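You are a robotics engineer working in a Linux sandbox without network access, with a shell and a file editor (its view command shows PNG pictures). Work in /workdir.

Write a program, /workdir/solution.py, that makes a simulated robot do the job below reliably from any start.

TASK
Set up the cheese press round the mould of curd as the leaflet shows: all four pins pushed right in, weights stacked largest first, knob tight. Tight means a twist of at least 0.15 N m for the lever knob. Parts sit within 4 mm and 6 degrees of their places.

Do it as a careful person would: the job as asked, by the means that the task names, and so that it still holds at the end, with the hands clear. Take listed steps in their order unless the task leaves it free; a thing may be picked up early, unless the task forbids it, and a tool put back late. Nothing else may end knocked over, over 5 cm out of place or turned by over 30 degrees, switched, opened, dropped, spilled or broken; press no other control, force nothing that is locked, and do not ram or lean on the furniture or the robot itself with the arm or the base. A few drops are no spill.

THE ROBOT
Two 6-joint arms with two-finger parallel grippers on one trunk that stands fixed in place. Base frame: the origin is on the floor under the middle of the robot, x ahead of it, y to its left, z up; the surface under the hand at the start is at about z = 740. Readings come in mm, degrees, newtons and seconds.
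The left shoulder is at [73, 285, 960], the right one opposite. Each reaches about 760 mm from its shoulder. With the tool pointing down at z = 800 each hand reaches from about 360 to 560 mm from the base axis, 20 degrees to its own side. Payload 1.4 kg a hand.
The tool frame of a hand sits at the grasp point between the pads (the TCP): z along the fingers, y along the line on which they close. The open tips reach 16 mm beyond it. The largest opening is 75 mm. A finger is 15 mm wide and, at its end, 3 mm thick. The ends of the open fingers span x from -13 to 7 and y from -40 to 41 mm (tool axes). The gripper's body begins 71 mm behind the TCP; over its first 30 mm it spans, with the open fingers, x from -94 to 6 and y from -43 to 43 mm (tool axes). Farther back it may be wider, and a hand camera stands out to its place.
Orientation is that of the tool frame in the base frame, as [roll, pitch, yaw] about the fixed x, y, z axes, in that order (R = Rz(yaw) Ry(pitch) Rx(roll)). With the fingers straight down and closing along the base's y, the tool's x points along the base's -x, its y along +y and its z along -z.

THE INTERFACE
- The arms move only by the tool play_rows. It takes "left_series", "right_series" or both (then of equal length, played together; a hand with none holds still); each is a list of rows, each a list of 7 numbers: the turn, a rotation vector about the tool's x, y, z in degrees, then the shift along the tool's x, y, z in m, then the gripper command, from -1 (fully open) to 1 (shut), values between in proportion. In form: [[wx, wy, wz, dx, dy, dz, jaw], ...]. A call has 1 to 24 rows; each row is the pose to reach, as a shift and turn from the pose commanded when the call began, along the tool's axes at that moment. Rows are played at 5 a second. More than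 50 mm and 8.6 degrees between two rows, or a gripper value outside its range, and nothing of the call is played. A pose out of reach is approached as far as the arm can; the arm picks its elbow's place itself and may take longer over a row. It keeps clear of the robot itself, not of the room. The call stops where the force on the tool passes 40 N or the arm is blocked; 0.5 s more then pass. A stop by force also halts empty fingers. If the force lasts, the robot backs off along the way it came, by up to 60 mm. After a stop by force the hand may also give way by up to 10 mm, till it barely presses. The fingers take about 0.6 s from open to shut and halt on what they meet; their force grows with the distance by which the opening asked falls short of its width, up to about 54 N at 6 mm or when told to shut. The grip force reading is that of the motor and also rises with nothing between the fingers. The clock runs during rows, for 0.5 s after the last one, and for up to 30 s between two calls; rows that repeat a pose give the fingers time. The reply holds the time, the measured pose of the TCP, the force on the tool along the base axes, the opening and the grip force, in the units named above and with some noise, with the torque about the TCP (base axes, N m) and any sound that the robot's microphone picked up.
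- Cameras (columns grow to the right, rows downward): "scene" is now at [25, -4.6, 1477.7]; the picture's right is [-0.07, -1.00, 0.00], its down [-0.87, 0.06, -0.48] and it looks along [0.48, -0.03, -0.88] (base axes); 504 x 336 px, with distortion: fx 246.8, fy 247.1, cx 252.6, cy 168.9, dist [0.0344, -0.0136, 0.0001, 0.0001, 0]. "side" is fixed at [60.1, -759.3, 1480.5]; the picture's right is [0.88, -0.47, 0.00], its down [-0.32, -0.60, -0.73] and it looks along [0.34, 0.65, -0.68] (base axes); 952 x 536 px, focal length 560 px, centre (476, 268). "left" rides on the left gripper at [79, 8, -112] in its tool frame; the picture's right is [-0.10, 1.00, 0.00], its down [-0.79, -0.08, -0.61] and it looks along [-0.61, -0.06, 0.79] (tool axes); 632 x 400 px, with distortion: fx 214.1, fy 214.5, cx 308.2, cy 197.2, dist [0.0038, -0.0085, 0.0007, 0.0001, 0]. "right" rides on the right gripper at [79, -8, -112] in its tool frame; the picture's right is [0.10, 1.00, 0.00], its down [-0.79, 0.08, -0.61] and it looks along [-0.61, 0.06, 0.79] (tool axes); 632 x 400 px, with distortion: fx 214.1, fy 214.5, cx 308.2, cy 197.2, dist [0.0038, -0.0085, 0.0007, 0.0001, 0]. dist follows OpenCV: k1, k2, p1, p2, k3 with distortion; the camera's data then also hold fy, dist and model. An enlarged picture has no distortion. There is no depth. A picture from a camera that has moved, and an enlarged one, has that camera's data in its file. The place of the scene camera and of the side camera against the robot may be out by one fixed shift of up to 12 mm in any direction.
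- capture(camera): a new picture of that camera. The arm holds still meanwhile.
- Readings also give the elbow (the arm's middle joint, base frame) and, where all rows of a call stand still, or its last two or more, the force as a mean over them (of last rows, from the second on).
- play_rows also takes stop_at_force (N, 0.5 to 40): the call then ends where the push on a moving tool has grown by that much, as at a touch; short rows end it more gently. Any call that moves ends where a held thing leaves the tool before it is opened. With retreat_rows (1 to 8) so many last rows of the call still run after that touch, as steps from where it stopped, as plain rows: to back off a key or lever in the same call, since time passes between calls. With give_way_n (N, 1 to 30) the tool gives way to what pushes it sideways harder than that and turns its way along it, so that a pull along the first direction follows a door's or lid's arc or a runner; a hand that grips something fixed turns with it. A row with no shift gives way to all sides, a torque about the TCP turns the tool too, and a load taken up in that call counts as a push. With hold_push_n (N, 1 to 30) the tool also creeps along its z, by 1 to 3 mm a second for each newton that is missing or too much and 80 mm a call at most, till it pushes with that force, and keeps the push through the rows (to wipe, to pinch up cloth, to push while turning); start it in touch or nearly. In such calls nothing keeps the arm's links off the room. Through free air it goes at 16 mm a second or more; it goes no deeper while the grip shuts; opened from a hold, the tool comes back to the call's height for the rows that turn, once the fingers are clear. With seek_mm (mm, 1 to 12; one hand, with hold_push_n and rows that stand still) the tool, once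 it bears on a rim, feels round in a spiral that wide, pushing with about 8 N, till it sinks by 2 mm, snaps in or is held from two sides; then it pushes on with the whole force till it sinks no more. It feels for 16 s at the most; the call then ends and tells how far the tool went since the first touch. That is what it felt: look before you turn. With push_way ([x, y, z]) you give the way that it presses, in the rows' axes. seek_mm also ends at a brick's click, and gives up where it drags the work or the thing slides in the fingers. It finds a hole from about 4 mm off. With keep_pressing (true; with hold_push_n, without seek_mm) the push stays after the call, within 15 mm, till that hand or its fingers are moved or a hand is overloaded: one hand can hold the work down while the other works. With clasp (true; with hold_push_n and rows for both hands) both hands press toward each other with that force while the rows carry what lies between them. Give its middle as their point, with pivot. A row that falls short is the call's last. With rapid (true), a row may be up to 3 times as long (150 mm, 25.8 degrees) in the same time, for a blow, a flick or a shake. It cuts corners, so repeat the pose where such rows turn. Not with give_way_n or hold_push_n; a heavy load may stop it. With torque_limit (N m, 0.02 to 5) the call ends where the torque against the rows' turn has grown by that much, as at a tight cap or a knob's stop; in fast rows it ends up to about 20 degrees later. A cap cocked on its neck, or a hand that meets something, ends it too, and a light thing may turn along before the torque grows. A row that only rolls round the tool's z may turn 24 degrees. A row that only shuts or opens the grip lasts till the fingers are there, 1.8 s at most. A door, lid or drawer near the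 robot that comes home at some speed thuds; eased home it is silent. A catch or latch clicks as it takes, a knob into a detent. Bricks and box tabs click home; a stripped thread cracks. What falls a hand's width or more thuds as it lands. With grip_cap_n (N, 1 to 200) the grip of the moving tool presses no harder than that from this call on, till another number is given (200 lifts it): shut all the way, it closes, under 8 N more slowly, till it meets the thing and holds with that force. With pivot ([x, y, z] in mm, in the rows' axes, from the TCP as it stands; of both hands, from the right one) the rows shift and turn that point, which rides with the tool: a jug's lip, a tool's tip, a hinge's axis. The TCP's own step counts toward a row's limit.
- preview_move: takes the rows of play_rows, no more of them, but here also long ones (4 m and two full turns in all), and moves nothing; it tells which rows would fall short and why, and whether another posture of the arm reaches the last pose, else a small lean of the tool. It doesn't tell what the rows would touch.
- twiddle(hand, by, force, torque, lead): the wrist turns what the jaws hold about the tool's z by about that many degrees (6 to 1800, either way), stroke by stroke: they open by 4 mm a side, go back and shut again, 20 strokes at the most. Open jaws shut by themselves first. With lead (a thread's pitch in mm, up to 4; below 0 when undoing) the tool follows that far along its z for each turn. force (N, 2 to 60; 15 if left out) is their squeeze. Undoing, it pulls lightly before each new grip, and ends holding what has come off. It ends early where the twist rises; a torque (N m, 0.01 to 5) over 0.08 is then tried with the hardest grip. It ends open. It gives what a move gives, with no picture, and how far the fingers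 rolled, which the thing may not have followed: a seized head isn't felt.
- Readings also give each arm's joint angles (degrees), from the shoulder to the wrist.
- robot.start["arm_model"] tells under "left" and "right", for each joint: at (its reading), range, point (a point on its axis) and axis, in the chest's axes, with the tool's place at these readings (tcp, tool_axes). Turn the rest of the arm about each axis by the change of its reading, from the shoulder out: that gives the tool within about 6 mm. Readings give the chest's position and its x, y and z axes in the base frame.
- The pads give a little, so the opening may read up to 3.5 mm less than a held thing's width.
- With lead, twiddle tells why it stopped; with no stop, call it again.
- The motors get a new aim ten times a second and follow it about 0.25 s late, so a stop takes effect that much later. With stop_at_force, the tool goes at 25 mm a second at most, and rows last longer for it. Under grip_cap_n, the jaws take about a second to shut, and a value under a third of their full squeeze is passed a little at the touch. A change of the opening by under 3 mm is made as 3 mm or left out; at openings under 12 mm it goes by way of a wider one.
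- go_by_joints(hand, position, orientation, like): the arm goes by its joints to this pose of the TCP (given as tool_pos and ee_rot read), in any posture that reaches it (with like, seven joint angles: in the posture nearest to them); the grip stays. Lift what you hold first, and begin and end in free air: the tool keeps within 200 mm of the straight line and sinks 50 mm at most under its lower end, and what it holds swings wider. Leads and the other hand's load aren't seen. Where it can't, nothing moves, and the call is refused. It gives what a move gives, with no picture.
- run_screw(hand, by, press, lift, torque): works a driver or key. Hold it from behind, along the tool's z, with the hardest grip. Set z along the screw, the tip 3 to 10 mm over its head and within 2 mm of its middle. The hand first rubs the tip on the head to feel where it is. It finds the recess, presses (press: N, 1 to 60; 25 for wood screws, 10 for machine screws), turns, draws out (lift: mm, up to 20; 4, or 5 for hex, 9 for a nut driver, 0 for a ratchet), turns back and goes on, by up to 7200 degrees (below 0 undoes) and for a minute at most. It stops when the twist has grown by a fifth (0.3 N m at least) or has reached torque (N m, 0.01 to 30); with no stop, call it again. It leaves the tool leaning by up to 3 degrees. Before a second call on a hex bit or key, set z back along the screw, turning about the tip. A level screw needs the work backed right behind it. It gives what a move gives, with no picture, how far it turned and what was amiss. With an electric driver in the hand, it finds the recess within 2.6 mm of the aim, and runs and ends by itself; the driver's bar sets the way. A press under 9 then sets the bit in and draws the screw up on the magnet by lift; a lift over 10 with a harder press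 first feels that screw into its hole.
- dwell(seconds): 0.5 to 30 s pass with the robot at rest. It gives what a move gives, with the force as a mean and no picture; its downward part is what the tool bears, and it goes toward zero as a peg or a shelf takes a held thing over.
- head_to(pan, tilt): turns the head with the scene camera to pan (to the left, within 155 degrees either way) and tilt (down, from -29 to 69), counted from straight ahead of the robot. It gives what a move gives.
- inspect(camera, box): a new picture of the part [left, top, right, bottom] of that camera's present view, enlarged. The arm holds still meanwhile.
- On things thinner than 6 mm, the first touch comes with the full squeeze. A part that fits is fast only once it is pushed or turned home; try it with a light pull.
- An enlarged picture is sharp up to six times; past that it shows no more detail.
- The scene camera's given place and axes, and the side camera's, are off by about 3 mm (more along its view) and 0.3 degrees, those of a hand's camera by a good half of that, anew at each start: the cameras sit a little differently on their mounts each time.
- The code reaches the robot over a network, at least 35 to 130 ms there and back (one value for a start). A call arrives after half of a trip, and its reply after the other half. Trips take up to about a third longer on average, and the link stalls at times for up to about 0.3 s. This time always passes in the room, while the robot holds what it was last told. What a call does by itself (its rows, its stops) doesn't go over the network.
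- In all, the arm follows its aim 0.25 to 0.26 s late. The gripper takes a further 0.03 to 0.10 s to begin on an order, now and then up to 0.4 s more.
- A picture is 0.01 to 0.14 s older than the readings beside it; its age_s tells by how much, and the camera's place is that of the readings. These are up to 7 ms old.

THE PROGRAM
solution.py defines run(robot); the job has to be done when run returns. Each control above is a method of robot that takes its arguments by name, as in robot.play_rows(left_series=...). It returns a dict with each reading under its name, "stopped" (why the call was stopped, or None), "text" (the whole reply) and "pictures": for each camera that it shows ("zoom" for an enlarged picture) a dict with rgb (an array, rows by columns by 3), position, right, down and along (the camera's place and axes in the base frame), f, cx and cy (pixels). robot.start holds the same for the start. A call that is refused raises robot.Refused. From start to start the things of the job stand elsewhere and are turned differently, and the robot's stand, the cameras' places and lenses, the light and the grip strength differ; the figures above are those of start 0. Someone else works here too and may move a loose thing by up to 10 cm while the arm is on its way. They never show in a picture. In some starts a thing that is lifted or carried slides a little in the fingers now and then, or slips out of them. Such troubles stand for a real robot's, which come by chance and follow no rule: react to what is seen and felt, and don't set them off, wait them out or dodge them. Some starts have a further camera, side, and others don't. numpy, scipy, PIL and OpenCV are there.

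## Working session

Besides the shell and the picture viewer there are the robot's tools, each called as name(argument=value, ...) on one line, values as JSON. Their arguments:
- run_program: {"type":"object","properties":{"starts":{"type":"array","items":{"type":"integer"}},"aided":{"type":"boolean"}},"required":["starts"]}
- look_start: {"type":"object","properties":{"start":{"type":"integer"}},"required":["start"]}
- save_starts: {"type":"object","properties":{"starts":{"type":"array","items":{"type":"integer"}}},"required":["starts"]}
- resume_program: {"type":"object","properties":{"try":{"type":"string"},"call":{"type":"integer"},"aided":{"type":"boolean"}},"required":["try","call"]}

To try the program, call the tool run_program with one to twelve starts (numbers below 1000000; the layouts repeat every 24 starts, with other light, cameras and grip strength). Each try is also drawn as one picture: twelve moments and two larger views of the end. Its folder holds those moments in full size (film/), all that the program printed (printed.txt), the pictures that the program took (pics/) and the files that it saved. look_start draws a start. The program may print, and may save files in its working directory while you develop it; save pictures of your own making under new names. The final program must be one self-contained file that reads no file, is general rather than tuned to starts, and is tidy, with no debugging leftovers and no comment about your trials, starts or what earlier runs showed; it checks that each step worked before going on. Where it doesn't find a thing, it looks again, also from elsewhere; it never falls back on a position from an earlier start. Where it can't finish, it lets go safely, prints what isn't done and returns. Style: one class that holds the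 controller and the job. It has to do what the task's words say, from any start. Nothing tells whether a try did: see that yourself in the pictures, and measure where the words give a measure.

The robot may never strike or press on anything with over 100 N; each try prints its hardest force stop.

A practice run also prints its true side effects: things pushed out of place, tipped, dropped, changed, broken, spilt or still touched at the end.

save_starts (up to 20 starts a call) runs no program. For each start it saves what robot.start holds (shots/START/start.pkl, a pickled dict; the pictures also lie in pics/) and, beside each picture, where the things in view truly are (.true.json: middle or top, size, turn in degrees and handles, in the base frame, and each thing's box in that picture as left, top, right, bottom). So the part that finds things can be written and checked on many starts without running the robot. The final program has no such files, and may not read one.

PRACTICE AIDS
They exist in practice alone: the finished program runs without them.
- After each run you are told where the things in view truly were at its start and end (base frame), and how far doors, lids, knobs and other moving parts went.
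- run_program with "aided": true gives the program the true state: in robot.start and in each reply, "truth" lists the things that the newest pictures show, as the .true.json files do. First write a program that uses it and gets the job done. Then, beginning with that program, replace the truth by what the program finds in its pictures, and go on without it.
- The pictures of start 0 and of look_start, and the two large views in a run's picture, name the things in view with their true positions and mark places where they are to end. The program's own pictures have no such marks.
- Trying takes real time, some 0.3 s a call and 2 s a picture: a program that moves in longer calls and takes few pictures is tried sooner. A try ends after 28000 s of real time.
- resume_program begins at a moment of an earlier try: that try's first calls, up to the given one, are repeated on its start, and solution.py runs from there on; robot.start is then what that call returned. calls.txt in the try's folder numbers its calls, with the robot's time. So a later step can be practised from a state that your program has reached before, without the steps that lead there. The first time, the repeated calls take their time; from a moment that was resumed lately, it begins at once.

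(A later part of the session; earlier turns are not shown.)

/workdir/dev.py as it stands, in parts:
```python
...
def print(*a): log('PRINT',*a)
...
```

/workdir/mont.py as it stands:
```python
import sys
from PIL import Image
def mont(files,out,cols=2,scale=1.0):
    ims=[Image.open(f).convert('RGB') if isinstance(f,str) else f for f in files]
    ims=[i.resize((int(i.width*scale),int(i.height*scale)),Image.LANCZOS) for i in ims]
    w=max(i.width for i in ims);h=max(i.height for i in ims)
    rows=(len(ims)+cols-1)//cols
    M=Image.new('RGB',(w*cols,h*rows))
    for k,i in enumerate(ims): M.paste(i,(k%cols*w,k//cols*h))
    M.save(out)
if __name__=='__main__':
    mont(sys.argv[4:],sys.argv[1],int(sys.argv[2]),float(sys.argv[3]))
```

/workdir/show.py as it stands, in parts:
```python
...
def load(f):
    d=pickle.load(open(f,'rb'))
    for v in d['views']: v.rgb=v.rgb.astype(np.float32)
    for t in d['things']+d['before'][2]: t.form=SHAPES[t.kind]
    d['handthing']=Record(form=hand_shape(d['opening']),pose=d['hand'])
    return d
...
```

```bash
cd /workdir && cat d3.py; cat jl.py; cat show.py; cat lib.py; ls runs; cat runs/018_start0/log.txt | cut -c1-220 | head -150
```

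```text
def run(robot):
    job=begin(robot,'/workdir/runs/019_start0/S0155_above.pkl'); arm=job.arms[0]; out=[]
    hi=np.array([.38,1.33,0,.85,.42,.6]); lo=np.array([-.4,-1.8,-1.5,-.8,-1.25,-.45]); mid=(hi+lo)/2; F=(hi-lo)/2
    q0=arm.motor.copy(); rng=np.random.default_rng(1); T0_=tool_at(arm,q0)
    def go(tag,cmds,want):
        m0=arm.motor.copy(); job.note(job.play(arm,cmds)); out.append((tag,m0,want,arm.motor.copy(),cmds[-1]))
    try:
        for k in range(16):
            want=angles_for(arm,shifted(T0_,rng.normal(size=3)*1.2)); d=want-arm.motor; w=np.sign(d)*(abs(d)>.04)
            go('ramp',[arm.motor+mid+w*F*.8]+[arm.motor+mid+w*F*(.8+.2*s)+d*s for s in(.25,.5,.75,1,1)],want)
        down=angles_for(arm,shifted(T0_,-Z*10))-angles_for(arm,shifted(T0_,Z*10)); log(down)
        for tag,L,prof in(('run',1.0,(.3,.55,.75,.9,1,1)),('slow',.6,(.12,.25,.38,.5,.62,.75,.88,1,1)),('fast',1.0,(.4,.8,1,1))):
            d=np.sign(down)*np.maximum(abs(down)*L,[.5,1,1,1,1,1]); w=np.sign(d)
            for k in range(12):
                want=angles_for(arm,shifted(T0_,rng.normal(size=3)*1.2))
                go(tag,[(want-d/2+mid-w*F)]+[want-d+mid-w*F]*2+[want-d+mid+w*F*.8]+[want-d+d*s+mid+w*F for s in prof],want)
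    except Exception: log(traceback.format_exc())
    pickle.dump(out,open('out.pkl','wb'))
from lib import *
def rows(r):
    f=open(glob.glob('runs/%03d_*/joints.pkl'%int(r))[0],'rb'); out=[]
    while True:
        try: d=pickle.load(f)
        except EOFError: return out
        if 'want' in d: out[-1].update(d)
        else: out.append(d)
if __name__=='__main__':
    f=lambda a:' '.join('%5.2f'%x for x in a)
    for d in rows(sys.argv[1]):
        if int(sys.argv[2])<=d['n']<=int(sys.argv[3]) and 'want' in d: print(d['n'],'ask',f(np.clip(d['want']-d['m0'],-9,9)),'|err',f(d['m1']-d['want']),'|lead',f(d['cmds'][-1]-d['m1']))
from lib import *
def load(f):
    d=pickle.load(open(f,'rb'))
    for v in d['views']: v.rgb=v.rgb.astype(np.float32)
    for t in d['things']+d['before'][2]: t.form=SHAPES[t.kind]
    d['handthing']=Record(form=hand_shape(d['opening']),pose=d['hand'])
    return d
if __name__=='__main__':
    ims=[]
    for a in sys.argv[2:]:
        n,*c=a.split(':'); d=load('runs/%s/L%04d.pkl'%(glob.glob('runs/%03d_*'%int(sys.argv[1]))[0][5:],int(n)))
        v=d['views'][int(c[0]) if c else -1]
        crop=list(map(int,c[1].split(','))) if len(c)>1 else None
        k=2 if crop is None else min(int(1300/(crop[2]-crop[0])),5)
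        ims.append(draw(v,d['things'],[d['handthing']],k=k,crop=crop,gap=3))
    mont(ims,'v/a.png',1 if len(ims)<3 else 2,1 if len(ims)<3 else .7)
import glob,pickle,sys,os,json
for _f in ('a_geom','b_parts','c_vision','d_arm','e_plan','f_search'): exec(open('/workdir/src/%s.py'%_f).read())
from PIL import Image
from mont import mont
np.set_printoptions(precision=2,suppress=True,linewidth=200)
def draw(view,things,screens=(),k=2,crop=None,gap=2.5):
    im=cv2.resize(np.clip(view.rgb,0,255).astype(np.uint8),None,fx=k,fy=k,interpolation=cv2.INTER_CUBIC)
    e=visible_edges(view,things,screens,gap=gap)
    for p,c in zip(e.pixel,e.contrast):
        q=np.round((p+.5)*k-.5).astype(int); im[q[1]:q[1]+1+(k>2),q[0]:q[0]+1+(k>2)]=(0,255,0) if c.any() else (255,0,255)
    if crop is not None: im=im[int(crop[1]*k):int(crop[3]*k),int(crop[0]*k):int(crop[2]*k)]
    return Image.fromarray(im)
NAMES={'press frame':'frame','whey pan':'pan','cheese mould':'mould','follower disc':'follower','guide bar':'bar','plunger rod':'plunger','press lever':'lever','steel pin':'pin','black weight':'black','red weight':'red','green weight':'green','yellow weight':'yellow','lever knob':'knob'}
def truth(s):
    T={}
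    for f in sorted(glob.glob(f'/workdir/shots/{s%24}/pics/*.true.json')):
        for t in json.load(open(f))['things']: T[(t['name'],tuple(t['centre']))]=t
    return list(T.values())
def true_things(T):
    out=[]
    for t in T:
        n=NAMES[t['name']];c=np.array(t['centre'])
        out.append(Record(name=n,kind=n,form=SHAPES[n],pose=upright(c,t['yaw']+90) if n=='pin' else upright([c[0],c[1],740],t['yaw'])))
    pins=[t for t in out if t.name=='pin']
    if len(pins)==4: out.append(Record(name='rack',kind='rack',form=SHAPES['rack'],pose=pose(np.mean([p.pose[:3,3] for p in pins],0)*[1,1,0]+Z*740,pins[0].pose[:3,:3])))
    return out
def read_pose(r,h): return pose(r[h+'_tool_pos'],Rotation.from_euler('xyz',r[h+'_ee_rot'],degrees=True).as_matrix())
def wire(im,view,thing,k=1,col=(0,255,0)):
    im=np.array(im)
    for pc in thing.form.pieces:
        px=(project(view,carry(thing.pose,pc.corners))[0]+.5)*k-.5
        cv2.polylines(im,[(cv2.convexHull(px.astype(np.float32))*16).astype(np.int32)],True,col,1,cv2.LINE_AA,4)
    return Image.fromarray(im)
def ray(v,px):
    f=(np.array(px,float)-v.middle)/v.focal
    g=f.copy()
    for _ in range(5):
        s=g@g; g=f/(1+v.bend[0]*s+v.bend[1]*s*s)
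    return unit(v.pose[:3,:3]@np.r_[g,1])
def onplane(v,px,z=740):
    r=ray(v,px); e=v.pose[:3,3]; return e+r*(z-e[2])/r[2]
def sideview(s,cam='side'):
    d=pickle.load(open(f'/workdir/shots/{s}/start.pkl','rb'))
    v=make_view(d['pictures'][cam]); th=true_things(truth(s))
    fit([v],th,[freedom([v],v.pose[:3,3],.4,8)],rough=True); return v
ORDER = ("pan", "mould", "follower", "bar", "pin0", "pin1", "plunger", "lever", "pin2", "pin3", *WEIGHTS, "knob")
def true_world(s):
    T=true_things(truth(s)); parts={}; fx=[Record(kind='robot',form=SHAPES['robot'],pose=pose())]; k=0
    for t in T:
        t.mounted=False
        if t.kind=='rack': fx.append(t)
        elif t.kind=='pin': t.name='pin%d'%k; parts[t.name]=t; k+=1
        else: parts[t.name]=t
    return parts,fx
def tilt_of(T): return np.degrees(np.arctan2(-T[2,0],-T[2,2]))
003_start0
004_start1
005_start0
005_start1
005_start15
006_start0
007_start0
008_start0
009_start21
009_start3
010_start21
011_start6
012_start1
012_start10
012_start20
012_start22
013_start1
013_start10
013_start20
014_start0
015_start0
016_start0
017_start0
018_start0
019_start0
020_start0
[8 0] ==== state pan t 14.2
[9 4] travel left [515. 232. 820.] miss [-0.5  2.3  1. ] m 0.00
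[10 6] look l hand [-17.4   2.4  -7.2] [ 2.2  3.5 -2.1] focus [ 7.  10.4  0. ] [0. 0. 0.] fram:223/0.70 pan:364/0.04
[10 7] PRINT the pan was not where it had been; trying again
[11 10] travel left [407. 189. 820.] miss [ 2.1 -1.7  2.6] m 0.00
[12 12] look l hand [ 8.4 -0.3  1.4] [ 0.2 -1.  -2. ] focus [8.7 4.2 0. ] [0.  0.  0.8] fram:295/0.64 leve:122/0.64 bar:125/0.85 pan:452/0.65 moul:302/0.54
[14 15]   settle n=2 [-0.7  0.2 -0.4] [-0.  -0.   0.1] m 0.00
[15 17] look l hand [-0.4  0.1 -0.5] [ 0.   0.2 -0.1] focus [-0.3  0.2  0. ] [0.  0.  0.1] fram:271/0.58 leve:65/0.61 bar:90/0.78 pan:442/0.63 moul:263/0.53
[16 18]   settle n=1 [-1.   0.1 -0.6] [ 0.1  0.2 -0.1] m 0.00
[17 20] gripped pan left opening 1.4 width 3 cost 1.1 tilt 30 q [-13.  27. 115.   9. -15.  23.]
[19 24] look l hand [ 1.5 -0.5  1. ] [ 0.  -0.3 -0.2] held [-0.5 -0.9  0.9] [0.2 0.1 0.8] fram:307/0.65 leve:116/0.68 bar:130/0.82 pan:406/0.65 moul:292/0.51
[20 31] travel left [406.  -1. 825.] miss [ 0.3 -0.1 -1.4] m 0.13
[21 34] look l hand [ 3.3  0.2 -1. ] [ 0.3 -0.4 -0.1] held [ 0.1 -0.1  0.3] [-0.  -0.   0.1] focus [-3.   3.2  0. ] [0.  0.  0.1] fram:265/0.51 leve:332/0.78 bar:351/0.75 pan:317/0.58
[28 44]   settle n=7 [-0.2  0.5  0.1] [0.1 0.2 0. ] m 0.12
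[30 47] look l hand [-0.1  0.5 -0.3] [0.1 0.  0. ] held [-0.2 -0.2 -0.5] [ 0.1 -0.  -0.2] fram:503/0.51 leve:329/0.75 bar:323/0.77 pan:801/0.52
[36 56]   settle n=6 [-2.9  2.1 -2.7] [0.4 0.5 0.1] m 0.12
[38 59] look l hand [0.5 0.  0.7] [ 0.  -0.1 -0. ] held [ 0.2 -0.3  0.3] [ 0. -0. -0.] fram:433/0.42 leve:326/0.78 bar:345/0.75 pan:812/0.51 blac:62/0.76
[45 70]   settle n=7 [ 1.1 -0.4  0.5] [ 0.  -0.2 -0. ] m 0.12
[47 73] look l hand [-0.1  0.1 -0.4] [0.  0.1 0. ] held [-0.  -0.1 -0.2] [-0.   0.  -0.1] fram:507/0.51 leve:329/0.73 bar:324/0.76 pan:820/0.51
[52 82]   settle n=5 [-0.3 -0.1 -0.2] [-0.  -0.1 -0. ] m 0.12
[54 86]    before short 3.2 lat [-1.  -1.7] F [0.1 0.6 6.9] rot [-0.2 -0.2  0.1]
[55 92]    wiggle short 2.8 lat [-1.9 -1.7] F [-7.4  5.3  4.8] rot [-0.6 -0.3  0.4]
[55 92]    before short 2.8 lat [-1.9 -1.7] F [-7.4  5.3  4.8] rot [-0.6 -0.3  0.4]
[56 98]    wiggle short 2.2 lat [-2.1 -1.9] F [-7.3  6.5  7.6] rot [-0.9 -0.4  0.9]
[56 98] advance [0. 0.] depth 9 short 2.2 lat [-2.1 -1.9] F [-7.3  6.5  7.6] rot [-0.9 -0.4  0.9]
[60 104] look l hand [ 0.2  0.6 -0.4] [ 0.2 -0.1  0.1] focus [ 2.2 -0.9  2.3] [ 0.1 -0.2 -0.1] fram:336/0.52 leve:332/0.76 bar:340/0.80 pan:353/0.63
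[60 104] ==== state mould t 91.3
[62 114] travel left [ 60. 560. 980.] miss [-0.3  0.1 -3.7] m 0.00
[64 123] travel right [258. 160. 862.] miss [ 4.1 -3.   2.5] m 0.00
[65 125] look r hand [-21.1   9.7   2.8] [ 2.8 -1.5 -2.7] focus [-0.7 -0.9  0. ] [ 0.   0.  -0.2] moul:342/0.68 foll:105/0.87
[66 126]   settle n=1 [-1.   2.  -1.1] [-0.1 -0.1  0.2] m 0.00
[67 128] look r hand [ 1.1 -1.2  0. ] [ 0.1  0.2 -0.1] focus [ 0.9 -0.2  0. ] [0. 0. 0.] fram:99/0.68 moul:330/0.63
[69 131]   settle n=2 [1.2 0.1 0.1] [ 0.  -0.3 -0.3] m 0.00
[70 133] gripped mould right opening 3.7 width 3 cost 1.0 tilt 25 q [ 63.  50.  60.  52.  13. -27.]
[72 137] look r hand [1.2 1.9 3. ] [ 0.5 -0.2  0.1] held [-0.7 -0.7 -0.6] [ 0.7 -0.3 -0.2] fram:93/0.75 moul:326/0.65
[73 143] travel right [419.  16. 866.] miss [-2.8 -1.1 -3.7] m 0.33
[74 145] look r hand [-1.5 -0.2  2.9] [ 0.2 -0.4 -0. ] held [0.2 0.2 0.3] [ 0.2 -0.3 -0. ] focus [-0.4  0.7  0. ] [0.  0.  0.1] fram:273/0.55 leve:231/0.81 bar:182/0.75 pan:172/0.26 moul:320/0.63 foll:74/0.76
[81 158]   settle n=7 [ 0.4  0.3 -0.6] [-0.4  0.4  0. ] m 0.32
[83 161] look r hand [-0.3 -0.4 -0.2] [-0.1 -0.   0. ] held [-0.3  0.4 -0.5] [-0.1 -0.2 -0. ] fram:454/0.52 leve:286/0.74 bar:222/0.77 pan:430/0.21 moul:643/0.60 foll:75/0.79
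[89 172]   settle n=6 [0.2 0.2 1. ] [-0.3  0.4  0.1] m 0.32
[91 174] look r hand [-0.1  0.6  1. ] [ 0.1 -0.1  0. ] held [ 0.  -0.5  0.1] [-0.  -0.1 -0. ] fram:436/0.52 leve:281/0.76 bar:215/0.78 pan:438/0.20 moul:714/0.58 foll:77/0.82
[95 181]   settle n=4 [ 0.2 -0.  -0.4] [-0.3  0.4  0.1] m 0.32
[97 184] look r hand [-0.3  0.  -0.5] [-0.1  0.1  0. ] held [0.5 0.2 0.6] [0.3 1.1 0. ] fram:443/0.53 leve:285/0.77 bar:216/0.77 pan:436/0.20 moul:678/0.53 foll:77/0.82
[103 193]   settle n=6 [ 0.6 -0.1 -0.2] [-0.1  0.3 -0.1] m 0.32
[105 198]    before short 3.1 lat [ 0.6 -0.2] F [-1.7 -0.2  4.2] rot [ 0.1 -0.1  0. ]
[106 203]    wiggle short 1.1 lat [ 0.2 -1.2] F [ 4.   3.6 -0.2] rot [ 0.4 -0.5 -0.3]
[106 203]    before short 1.1 lat [ 0.2 -1.2] F [ 4.   3.6 -0.2] rot [ 0.4 -0.5 -0.3]
[107 208]    wiggle short 1.1 lat [ 0.1 -1.9] F [2.3 1.7 1.2] rot [ 0.6 -1.  -0.4]
[107 208] advance [0. 0.] depth 5 short 1.1 lat [ 0.1 -1.9] F [2.3 1.7 1.2] rot [ 0.6 -1.  -0.4]
[111 215] look r hand [ 0.3 -0.2  0.4] [ 0.2  0.4 -0.2] focus [1.  0.4 0. ] [ 0.1  0.2 -0. ] fram:364/0.34 leve:241/0.78 bar:191/0.70 pan:177/0.59 moul:299/0.64 foll:61/0.76
[111 215] ==== state follower t 171.5
[113 225] travel right [  60. -560.  980.] miss [-0.7 -0.8 -2.6] m 0.00
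[115 229] travel left [338. 342. 836.] miss [2.3 1.  4.4] m 0.00
[116 230] look l hand [-0.8 -3.8 -0.8] [-0.5 -0.1 -0.4] focus [-0.8  2.2  0. ] [0. 0. 0.] fram:138/0.74 leve:89/0.61 foll:239/0.78 plun:98/0.87
[117 232]   settle n=1 [-0.2  0.1 -0.9] [ 0.1 -0.   0.1] m 0.00
[118 234] look l hand [-0.4 -0.   0.1] [-0. -0.  0.] focus [0.3 0.  0. ] [0. 0. 0.] fram:122/0.75 leve:88/0.64 foll:232/0.79 plun:120/0.83
[119 236]   settle n=1 [ 0.3 -0.8 -0.1] [-0.2  0.2 -0.1] m 0.00
[120 238] gripped follower left opening 32.9 width 34 cost 1.1 tilt 25 q [ 16.  16. 122.  32. -24.  70.]
[122 244] look l hand [ 0.8 -1.1  0.7] [-0.2 -0.3 -0.1] held [-0.6 -1.1  0.9] [ 0.4 -0.  -0.2] fram:80/0.74 leve:93/0.73 foll:231/0.71 plun:95/0.84
[124 258] travel left [456.  10. 906.] miss [ 0.1 -0.6 -2.4] m 0.05
[125 260] look l hand [ 0.5 -1.2  0.2] [ 0.2 -0.3 -0.2] held [-0.7  0.8 -0. ] [ 0.1 -0.1 -0.1] focus [-0.9 -0.3  0. ] [0.  0.  0.3] fram:1016/0.52 pan:183/0.23 moul:187/0.19 foll:233/0.61 red:68/0.90 gree:62/0.74
[127 264]   settle n=2 [-0.1  0.  -0. ] [-0.   0.   0.1] m 0.05
[129 267] look l hand [-0.  -0.  -1.8] [-0.   0.4  0.1] held [0.4 0.1 0.1] [-0.1  0.1  0. ] fram:1436/0.50 pan:442/0.13 moul:448/0.21 foll:601/0.59 red:69/0.85 gree:65/0.82
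[135 279]   settle n=6 [-0.1 -0.2  0. ] [-0.  -0.1 -0.1] m 0.05
[137 282] look l hand [ 0.2 -0.5  0.2] [-0. -0. -0.] held [0.  0.2 0. ] [-0.   0.1  0. ] fram:1433/0.48 pan:424/0.15 moul:451/0.18 foll:607/0.60 red:70/0.75 gree:65/0.74
[140 290] advance [0. 0.] depth 28.5 short 0.4 lat [-0.6 -1. ] F [ 0.6 -0.9  4.4] rot [-0.3 -0.3 -0. ]
[144 298] look l hand [-0.1  0.6  1.3] [ 0.1 -0.2 -0.1] focus [0.9 0.2 1.7] [ 0.3 -0.6 -0. ] fram:989/0.52 pan:191/0.26 moul:247/0.24 foll:141/0.73 red:69/0.73 gree:63/0.74
[144 298] ==== state bar t 228.4
[145 302] travel left [327. -77. 819.] miss [-0.4 -2.2  1.8] m 0.00
[146 304] look l hand [ 1.5  1.6 -3.4] [ 0.7 -0.2  0.2] focus [0.5 0.4 0. ] [0.  0.  0.6] fram:464/0.45 leve:297/0.65 bar:243/0.92 pan:127/0.18 moul:97/0.40
[148 306]   settle n=2 [0.1 1.4 0.6] [0.1 0.3 0.4] m 0.00
[149 308] look l hand [-0.   0.9 -0.2] [ 0.1  0.  -0.1] focus [-0.  1.  0.] [0. 0. 0.] fram:387/0.39 leve:315/0.81 bar:306/0.83 pan:147/0.14
[156 317]   settle n=7 [ 1.  -0.8  0.7] [-0.2 -0.4 -0.1] m 0.00
[157 320] gripped bar left opening 49.2 width 50 cost 3.7 tilt 40 q [-49.  39.  96.  11. -27.  32.]
[159 324] look l hand [ 1.9  0.4 -0.1] [ 0.  -0.3  0.1] held [-2.8 -1.2  1.1] [ 0.2 -0.3 -0.1] fram:467/0.45 leve:314/0.80 bar:375/0.77 pan:124/0.17 moul:90/0.43
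[160 330] travel left [ 462.   21. 1008.] miss [ 1.6  1.5 -0.7] m 0.14
[161 332] look l hand [-1.3  0.1 -0.3] [0.  0.2 0. ] held [-0.1  0.1  0.1] [-0.1 -0.1  0. ] focus [ 1.1 -0.4  0. ] [ 0.   0.  -0.1] fram:19/0.82 leve:167/0.85 bar:376/0.71
[168 344]   settle n=7 [ 0.4  0.2 -0.8  0.1  0.2 -0.7] [ 0.  -0.1  0.1] m 0.13
[170 347] look l hand [-0.1 -0.9  0.9] [ 0.  -0.3 -0. ] held [ 0.2  0.3 -0.2] [-0.1 -0.  -0. ] leve:473/0.85 bar:791/0.72
[175 358]   settle n=5 [-0.2 -0.1 -0.1 -0.1 -0.1 -0.1] [ 0.  -0.2 -0. ] m 0.13
[177 361] look l hand [-0.8 -0.7  0.9] [-0.1 -0.1 -0.1] held [-0.3 -0.5  0.1] [ 0.1 -0.   0. ] leve:472/0.85 bar:789/0.70
[183 373]   settle n=6 [-0.3  0.6 -4.1 -0.4  0.6 -3.2] [0.3 0.5 0. ] m 0.13
[185 376] look l hand [0.3 0.  1.2] [-0.  -0.3  0. ] held [0.1 0.1 0.4] [-0.1  0.1 -0.1] leve:473/0.86 bar:789/0.72
[192 391]   settle n=7 [-0.2  0.  -3.7 -0.2  0.  -3.1] [0.2 0.2 0. ] m 0.13
[195 399]    before short 83.4 lat [-0.6 -0.5 -0.6 -0.5] F [4.2 1.2 9. ] rot [-0.4 -0.4 -0. ]
[196 406]    wiggle short 83.8 lat [-3.7 -1.3 -3.8 -1.4] F [-7.7  3.6  1. ] rot [-1.6 -1.5  0. ]
[196 406] advance [0. 0.] depth 86.0 short 83.8 lat [-3.7 -1.3 -3.8 -1.4] F [-7.7  3.6  1. ] rot [-1.6 -1.5  0. ]
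[203 419]   settle n=6 [ 1.5 -0.4  1.9  1.4 -0.4  1.5] [-0.1 -0.7  0. ] m 0.13
[205 422] look l hand [-0.5 -1.1  0.5] [-0.  -0.2 -0.2] held [ 0.2  0.2 -0.2] [ 0.   1.5 -0. ] leve:479/0.86 bar:778/0.73
[211 431]   settle n=6 [-0.6  0.4 -0.2 -0.5  0.4 -0.4] [-0.1 -0.  -0. ] m 0.13
[213 434] look l hand [-0.1 -0.7  0.5] [ 0.  -0.2 -0.1] held [-0.3  0.1 -0.2] [0. 0. 0.] leve:473/0.85 bar:786/0.73
[217 440]   settle n=4 [0.1 0.1 0.1 0.2 0.1 0.1] [-0.  -0.3 -0. ] m 0.13
[219 443] look l hand [ 0.2 -0.4  0.9] [-0.1 -0.1 -0. ] held [-0.4 -0.2  0.2] [-0.2  0.   0.1] leve:464/0.87 bar:785/0.66
[225 450]   settle n=6 [-0.8  0.5 -3.1 -0.9  0.5 -2.6] [0.2 0.3 0. ] m 0.13
[227 455]    before short 84.6 lat [-0.9  0.4 -0.9  0.2] F [ 4.8 -0.8  9.5] rot [-0.5 -0.1 -0.1]
[228 460]    wiggle short 85.1 lat [-4.3 -1.6 -4.3 -2.2] F [-10.1   4.7  -0.5] rot [-1.9 -1.3 -0.2]
[228 460] advance [0. 0.] depth 86.0 short 85.1 lat [-4.3 -1.6 -4.3 -2.2] F [-10.1   4.7  -0.5] rot [-1.9 -1.3 -0.2]
[235 470]   settle n=6 [-0.1 -0.2  1.  -0.  -0.2  0.9] [-0.  0. -0.] m 0.13
[237 475]    before short 84.4 lat [-1.7 -1.5 -1.7 -2.2] F [ 3.3 -1.   8. ] rot [-1.1 -0.9 -0.2]
[238 481]    wiggle short 84.4 lat [-3.3 -1.6 -3.5 -2.1] F [-9.   5.5 -0.9] rot [-2.  -1.5 -0.1]
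[238 481] advance [1.1 0. ] depth 86.0 short 84.4 lat [-3.3 -1.6 -3.5 -2.1] F [-9.   5.5 -0.9] rot [-2.  -1.5 -0.1]
[245 491]   settle n=6 [ 0.8 -0.3  0.2  0.8 -0.3 -0.1] [-0.1 -0.2 -0. ] m 0.13
[248 498]    before short 84.0 lat [-1.9 -0.2 -1.9 -0.4] F [ 5.1 -1.3 10.3] rot [-1.  -0.8 -0.1]
[249 503]    wiggle short 80.7 lat [-3.6  0.1 -3.7 -0.3] F [-9.3  2.6  0.2] rot [-1.5 -1.4 -0.1]
[250 506]    before short 79.8 lat [-4.1  0.3 -4.2 -0.4] F [ 0.5 -0.7  6.5] rot [-1.5 -1.3 -0.2]
[251 512]    wiggle short 78.5 lat [-4.5  0.2 -4.6 -0.2] F [-9.6  4.7  1.2] rot [-2.2 -1.7 -0.1]
[251 512]    before short 78.5 lat [-4.5  0.2 -4.6 -0.2] F [-9.6  4.7  1.2] rot [-2.2 -1.7 -0.1]
[252 518]    wiggle short 77.7 lat [-4.9  0.5 -5.1  0.8] F [-8.8  5.2  3.8] rot [-2.7 -1.5  0.1]
[252 518] advance [0.6 1. ] depth 86.0 short 77.7 lat [-4.9  0.5 -5.1  0.8] F [-8.8  5.2  3.8] rot [-2.7 -1.5  0.1]
[260 535]   settle n=7 [ 1.1 -0.1  4.6  0.2 -0.1  3.4] [-0.4 -0.2  0.3] m 0.13
[262 538] look l hand [ 0.  -1.7  0.8] [-0.1 -0.4 -0.3] held [ 1.9 -0.1  0.5] [ 0.   6.9 -0.5] fram:62/0.69 leve:318/0.85 bar:701/0.74
[269 553]   settle n=7 [-0.2 -0.  -0.5 -0.5 -0.  -0.6] [-0.   0.5  0.1] m 0.14
[270 556]    before short 90.7 lat [-2.4  2.8 -2.5  1.9] F [-0.1 -2.   0.6] rot [-2.   0.8 -0.3]
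[271 561]    wiggle short 93.5 lat [ 3.7 -1.8  3.6  0.7] F [-7.5  3.3 -3.4] rot [-1.4 -0.2  0.8]
[271 561] advance [-0.5  1. ] depth 86.0 short 93.5 lat [ 3.7 -1.8  3.6  0.7] F [-7.5  3.3 -3.4] rot [-1.4 -0.2  0.8]
[279 575]   settle n=7 [-0.3  0.  -1.9 -0.4  0.  -1. ] [ 0.3 -0.   0. ] m 0.14
[280 577]    before short 101.5 lat [0.7 1.2 0.7 1.8] F [ 9.1 -1.7  1.9] rot [-0.3 -2.2  0.2]
[281 584]    wiggle short 85.5 lat [0.1 2.5 0.1 3.1] F [-8.7  3.7 -4.4] rot [0.6 1.5 0.2]
[282 586]    before short 96.3 lat [0.1 2.  0.  1.7] F [ 8.  -2.2  1.1] rot [-0.9 -2.2 -0.1]
[283 592]    wiggle short 82.4 lat [-0.9  2.7 -0.9  3.4] F [-8.5  4.  -3.7] rot [0.6 1.  0.2]
[284 594]    before short 91.7 lat [-0.8  2.3 -0.9  2.1] F [ 7.7 -3.2  1.5] rot [-1.4 -2.  -0.1]
[285 599]    wiggle short 83.3 lat [-2.   0.7 -2.   2.1] F [-8.9  3.4 -2.3] rot [-0.5  0.6  0.5]
[286 601]    before short 83.4 lat [-2.9  0.2 -3.   1.2] F [ 4.8  0.7 10.1] rot [-0.5  0.4  0.3]
[287 607]    wiggle short 62.0 lat [0.5 2.9 0.5 2.9] F [-8.4  4.4 -5. ] rot [1.1 0.8 0. ]
[291 618]    before short 11.2 lat [-1.   1.8 -1.   1.4] F [ 6.7 -0.5 12.7] rot [-0.   0.4 -0.1]
[292 625]    wiggle short 9.2 lat [-1.3  2.8 -1.3  3.4] F [-8.8  5.4  6. ] rot [0.5 0.1 0.2]
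[292 625]    before short 9.2 lat [-1.3  2.8 -1.3  3.4] F [-8.8  5.4  6. ] rot [0.5 0.1 0.2]
[293 632]    wiggle short 8.0 lat [-1.1  2.3 -1.1  3.1] F [-10.7   5.1   7.9] rot [ 0.8 -0.5  0.2]
[293 632] advance [-1.1  0. ] depth 86.0 short 8.0 lat [-1.1  2.3 -1.1  3.1] F [-10.7   5.1   7.9] rot [ 0.8 -0.5  0.2]
[296 642] STOPPED time_s: 462.4
left_tool_pos: [463.0, 19.8, 991.2]
left_ee_rot: [-178.4, 50.0, 93.8]
left_force: [-3.6, 1.3, -1.2]
left_mean force: [0.44, 3.22, 8.27]
left_moment: [-0.08, 0.01, -0.04]
left_opening: 49.2
left_gripper_force: 53.4
left_joint angles: [24.3, 30.4, 0.0, 71.3, 50.7, 46.5, -51.4]
left_elbow: [199.8, 236.9, 1188.1]
right_tool_pos: [75.4, -540.7, 985.3]
right_ee_rot: [179.3, 6.4, 91.6]
righ
[296 642] Traceback (most recent call last):
  File "solution.py", line 1718, in go
    job.persist(job.mount,n)
    ~~~~~~~~~~~^^^^^^^^^^^^^
  File "solution.py", line 1638, in persist
    return step(*arguments)
  File "solution.py", line 1625, in mount
    target = self.insert(plan.arm, plan.goal)
```

View /workdir/start0/pics/000_side.png

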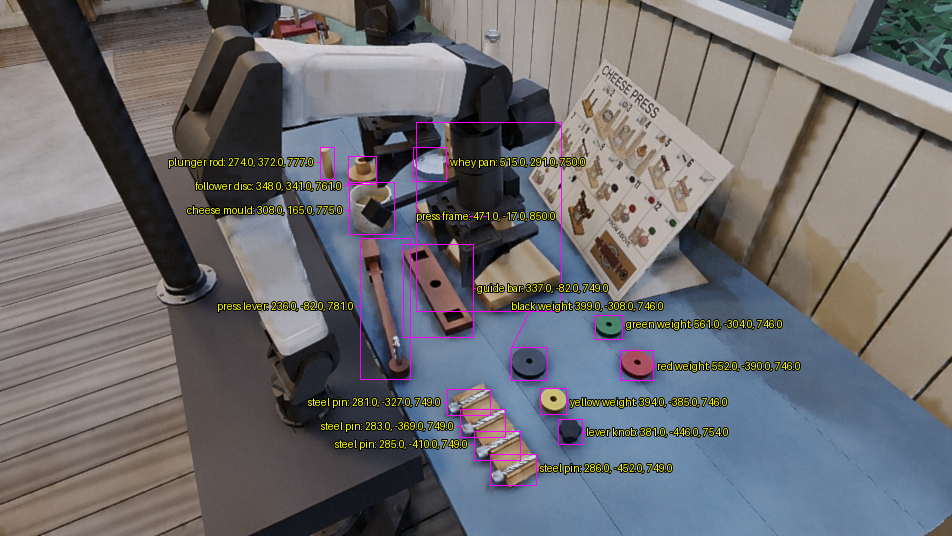

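```bash
cd /workdir && OMP_NUM_THREADS=1 python show.py 18 60:0:120,60,520,360 74:0:120,60,520,360 111:0:120,60,520,360 144:0:120,60,520,360; ls runs/018_start0 | head -80; python - <<'E'
import pickle
from lib import *
for n in (21,47,60,74,97,111,144):
    d=pickle.load(open('runs/018_start0/L%04d.pkl'%n,'rb'))
    print(n,[(t['name'],t['centre'],t.get('size')) for t in (d['truth'] or []) if t['name'] in('whey pan','cheese mould','press frame','follower disc')])
E
```

```text
L0010.jpg
L0010.pkl
L0012.jpg
L0012.pkl
L0015.jpg
L0015.pkl
L0019.jpg
L0019.pkl
L0021.jpg
L0021.pkl
L0030.jpg
L0030.pkl
L0038.jpg
L0038.pkl
L0047.jpg
L0047.pkl
L0060.jpg
L0060.pkl
L0065.jpg
L0065.pkl
L0067.jpg
L0067.pkl
L0072.jpg
L0072.pkl
L0074.jpg
L0074.pkl
L0083.jpg
L0083.pkl
L0091.jpg
L0091.pkl
L0097.jpg
L0097.pkl
L0111.jpg
L0111.pkl
L0116.jpg
L0116.pkl
L0118.jpg
L0118.pkl
L0122.jpg
L0122.pkl
L0125.jpg
L0125.pkl
L0129.jpg
L0129.pkl
L0137.jpg
L0137.pkl
L0144.jpg
L0144.pkl
L0146.jpg
L0146.pkl
L0149.jpg
L0149.pkl
L0159.jpg
L0159.pkl
L0161.jpg
L0161.pkl
L0170.jpg
L0170.pkl
L0177.jpg
L0177.pkl
L0185.jpg
L0185.pkl
L0205.jpg
L0205.pkl
L0213.jpg
L0213.pkl
L0219.jpg
L0219.pkl
L0262.jpg
L0262.pkl
S0008_pan.pkl
S0060_mould.pkl
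S0111_follower.pkl
S0144_bar.pkl
calls.txt
film
film.png
log.txt
pics
printed.txt
21 [('press frame', [471.0, -17.0, 850.0], [320.0, 150.0, 220.0]), ('whey pan', [475.0, 10.0, 812.0], [116.0, 116.0, 20.0]), ('cheese mould', [308.0, 165.0, 775.0], [84.0, 84.0, 70.0]), ('follower disc', [348.0, 341.0, 761.0], [76.0, 76.0, 42.0])]
47 [('press frame', [471.0, -17.0, 850.0], [320.0, 150.0, 220.0]), ('whey pan', [469.0, 14.0, 790.0], [116.0, 116.0, 20.0]), ('cheese mould', [308.0, 165.0, 775.0], [84.0, 84.0, 70.0]), ('follower disc', [348.0, 341.0, 761.0], [76.0, 76.0, 42.0])]
60 [('press frame', [471.0, -17.0, 850.0], [320.0, 150.0, 220.0]), ('whey pan', [472.0, 13.0, 780.0], [116.0, 116.0, 20.0]), ('cheese mould', [308.0, 165.0, 775.0], [84.0, 84.0, 70.0]), ('follower disc', [348.0, 341.0, 761.0], [76.0, 76.0, 42.0])]
74 [('press frame', [471.0, -17.0, 850.0], [320.0, 150.0, 220.0]), ('whey pan', [472.0, 13.0, 780.0], [116.0, 116.0, 20.0]), ('cheese mould', [472.0, 13.0, 843.0], [84.0, 84.0, 70.0]), ('follower disc', [348.0, 341.0, 761.0], [76.0, 76.0, 42.0])]
97 [('press frame', [471.0, -17.0, 850.0], [320.0, 150.0, 220.0]), ('whey pan', [472.0, 13.0, 780.0], [116.0, 116.0, 20.0]), ('cheese mould', [469.0, 12.0, 814.0], [84.0, 84.0, 70.0]), ('follower disc', [348.0, 341.0, 761.0], [76.0, 76.0, 42.0])]
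111 [('press frame', [471.0, -17.0, 850.0], [320.0, 150.0, 220.0]), ('whey pan', [472.0, 13.0, 780.0], [116.0, 116.0, 20.0]), ('cheese mould', [472.0, 13.0, 809.0], [84.0, 84.0, 70.0]), ('follower disc', [348.0, 341.0, 761.0], [76.0, 76.0, 42.0])]
144 [('press frame', [471.0, -17.0, 850.0], [320.0, 150.0, 220.0]), ('whey pan', [472.0, 13.0, 780.0], [116.0, 116.0, 20.0]), ('cheese mould', [472.0, 13.0, 809.0], [84.0, 84.0, 70.0]), ('follower disc', [471.0, 13.0, 835.0], [76.0, 76.0, 42.0])]
```

View /workdir/v/a.png

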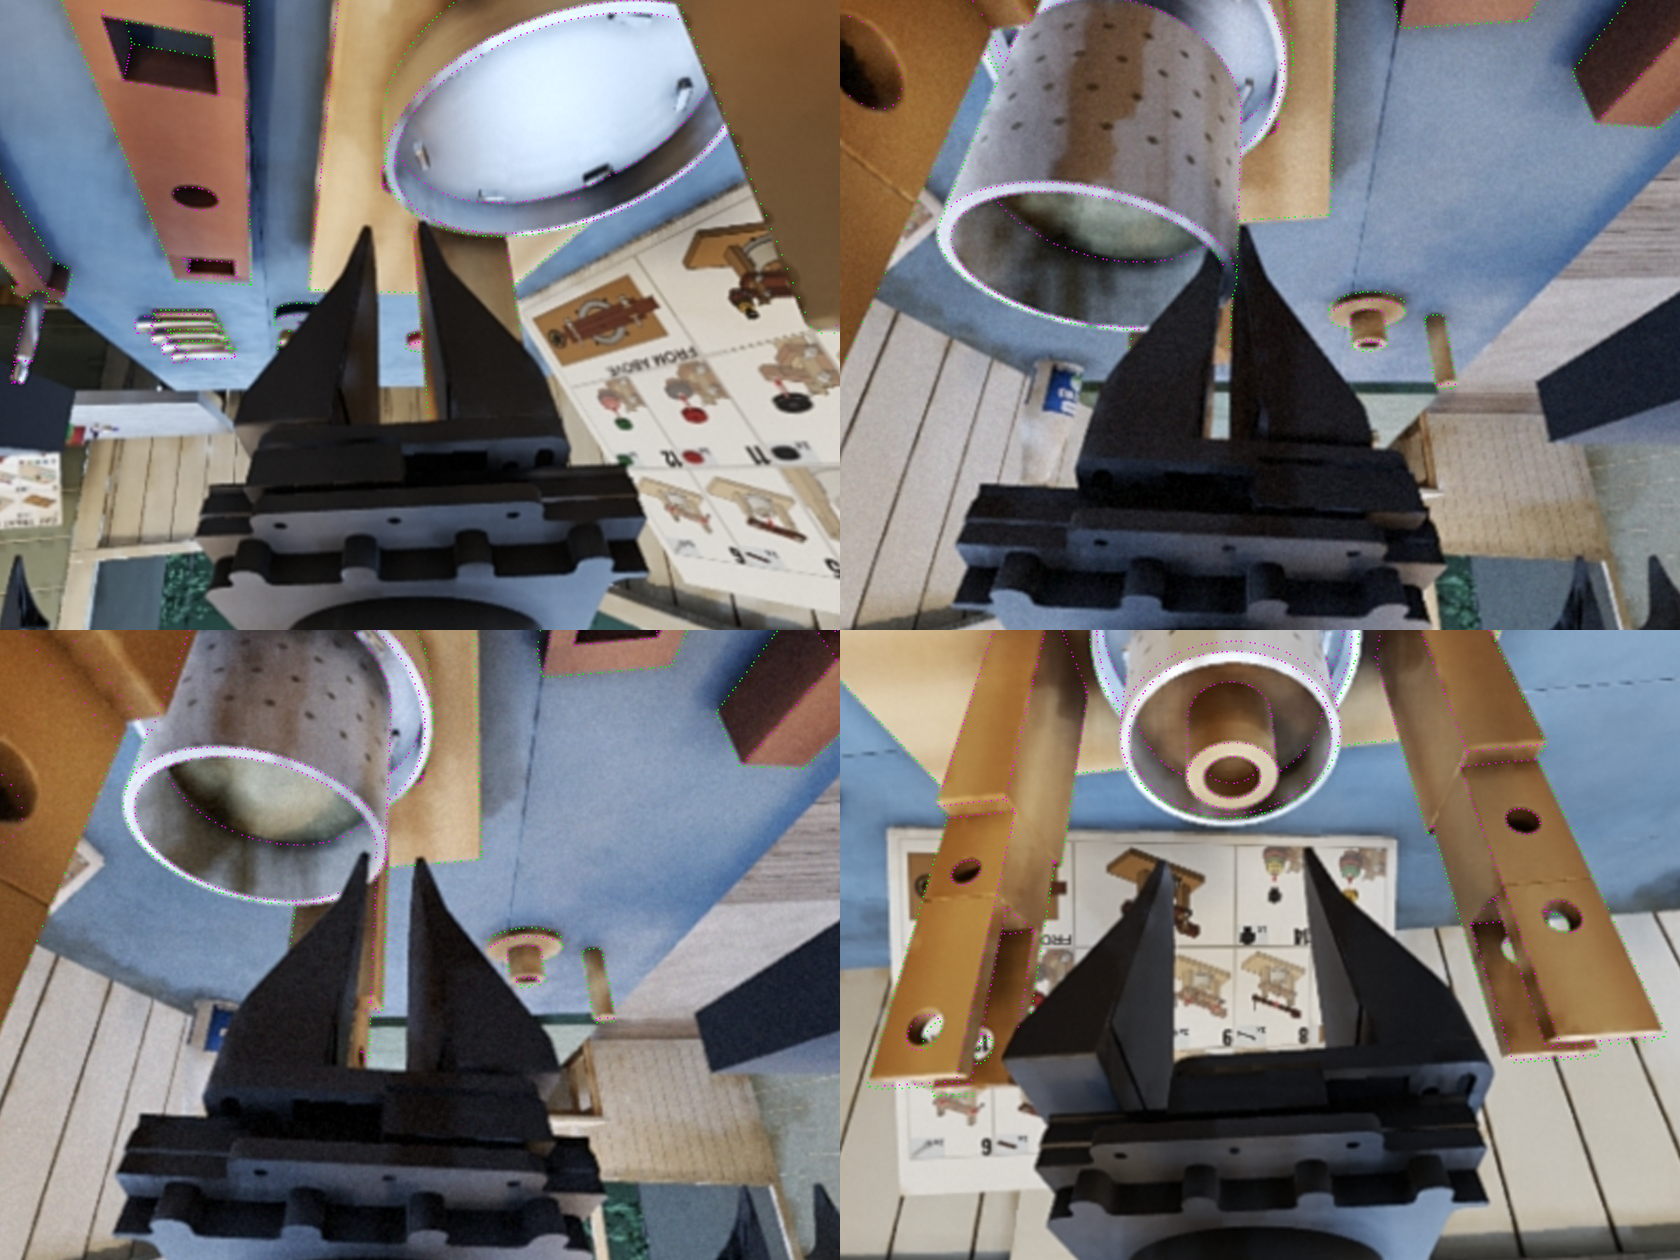

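```bash
cd /workdir && ls runs/018_start0/pics | head -40; ls runs/014_start0/pics; ls runs/013_start1 runs/013_start10/pics; python - <<'E'
from PIL import Image
import glob
from mont import mont
fs=sorted(glob.glob('runs/014_start0/pics/*zoom*.png'))+sorted(glob.glob('runs/013_start10/pics/*zoom*.png'))
print(fs,[Image.open(f).size for f in fs])
E
```

```text
012_zoom.json
012_zoom.png
015_left.json
015_left.png
017_left.json
017_left.png
021_left.json
021_left.png
026_left.json
026_left.png
029_left.json
029_left.png
038_left.json
038_left.png
039_zoom.json
039_zoom.png
048_left.json
048_left.png
049_zoom.json
049_zoom.png
058_left.json
058_left.png
059_zoom.json
059_zoom.png
076_left.json
076_left.png
083_right.json
083_right.png
085_right.json
085_right.png
091_right.json
091_right.png
094_right.json
094_right.png
103_right.json
103_right.png
104_zoom.json
104_zoom.png
112_right.json
112_right.png
000_left.json
000_left.png
000_right.json
000_right.png
000_scene.json
000_scene.png
000_side.json
000_side.png
007_scene.json
007_scene.png
008_zoom.json
008_zoom.png
009_zoom.json
009_zoom.png
010_zoom.json
010_zoom.png
014_left.json
014_left.png
runs/013_start1:
calls.txt
film
film.png
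pics
printed.txt
solution.py
views.pkl

runs/013_start10/pics:
000_left.json
000_left.png
000_right.json
000_right.png
000_scene.json
000_scene.png
000_side.json
000_side.png
005_scene.json
005_scene.png
006_zoom.json
006_zoom.png
007_zoom.json
007_zoom.png
008_zoom.json
008_zoom.png
['runs/014_start0/pics/008_zoom.png', 'runs/014_start0/pics/009_zoom.png', 'runs/014_start0/pics/010_zoom.png', 'runs/013_start10/pics/006_zoom.png', 'runs/013_start10/pics/007_zoom.png', 'runs/013_start10/pics/008_zoom.png'] [(504, 332), (504, 332), (504, 332), (504, 332), (504, 332), (504, 332)]
```

```bash
cd /workdir && python - <<'E'
from PIL import Image
import glob,json
from mont import mont
a=Image.open('runs/014_start0/pics/010_zoom.png').crop((150,60,400,260)).resize((1000,800),Image.BICUBIC)
b=Image.open('runs/018_start0/pics/017_left.png').crop((380,0,632,200)).resize((1008,800),Image.BICUBIC)
mont([a,b],'v/a.png',2,.8)
d=json.load(open(glob.glob('shots/0/pics/*scene*.true.json')[0])); print(d.keys()); print([t for t in d['things'] if t['name'] in('press frame','whey pan')])
E
ls pics | head -30
```

```text
dict_keys(['time_s', 'things'])
[{'name': 'press frame', 'centre': [471.0, -17.0, 850.0], 'size': [320.0, 150.0, 220.0], 'yaw': -89.0, 'tilt': 0, 'foot_top_z': [740.0, 960.0], 'box': [200, 110, 299, 179]}, {'name': 'whey pan', 'centre': [515.0, 291.0, 750.0], 'size': [116.0, 116.0, 20.0], 'yaw': -121.0, 'tilt': 0, 'foot_top_z': [740.0, 760.0], 'box': [147, 142, 177, 166]}]
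```

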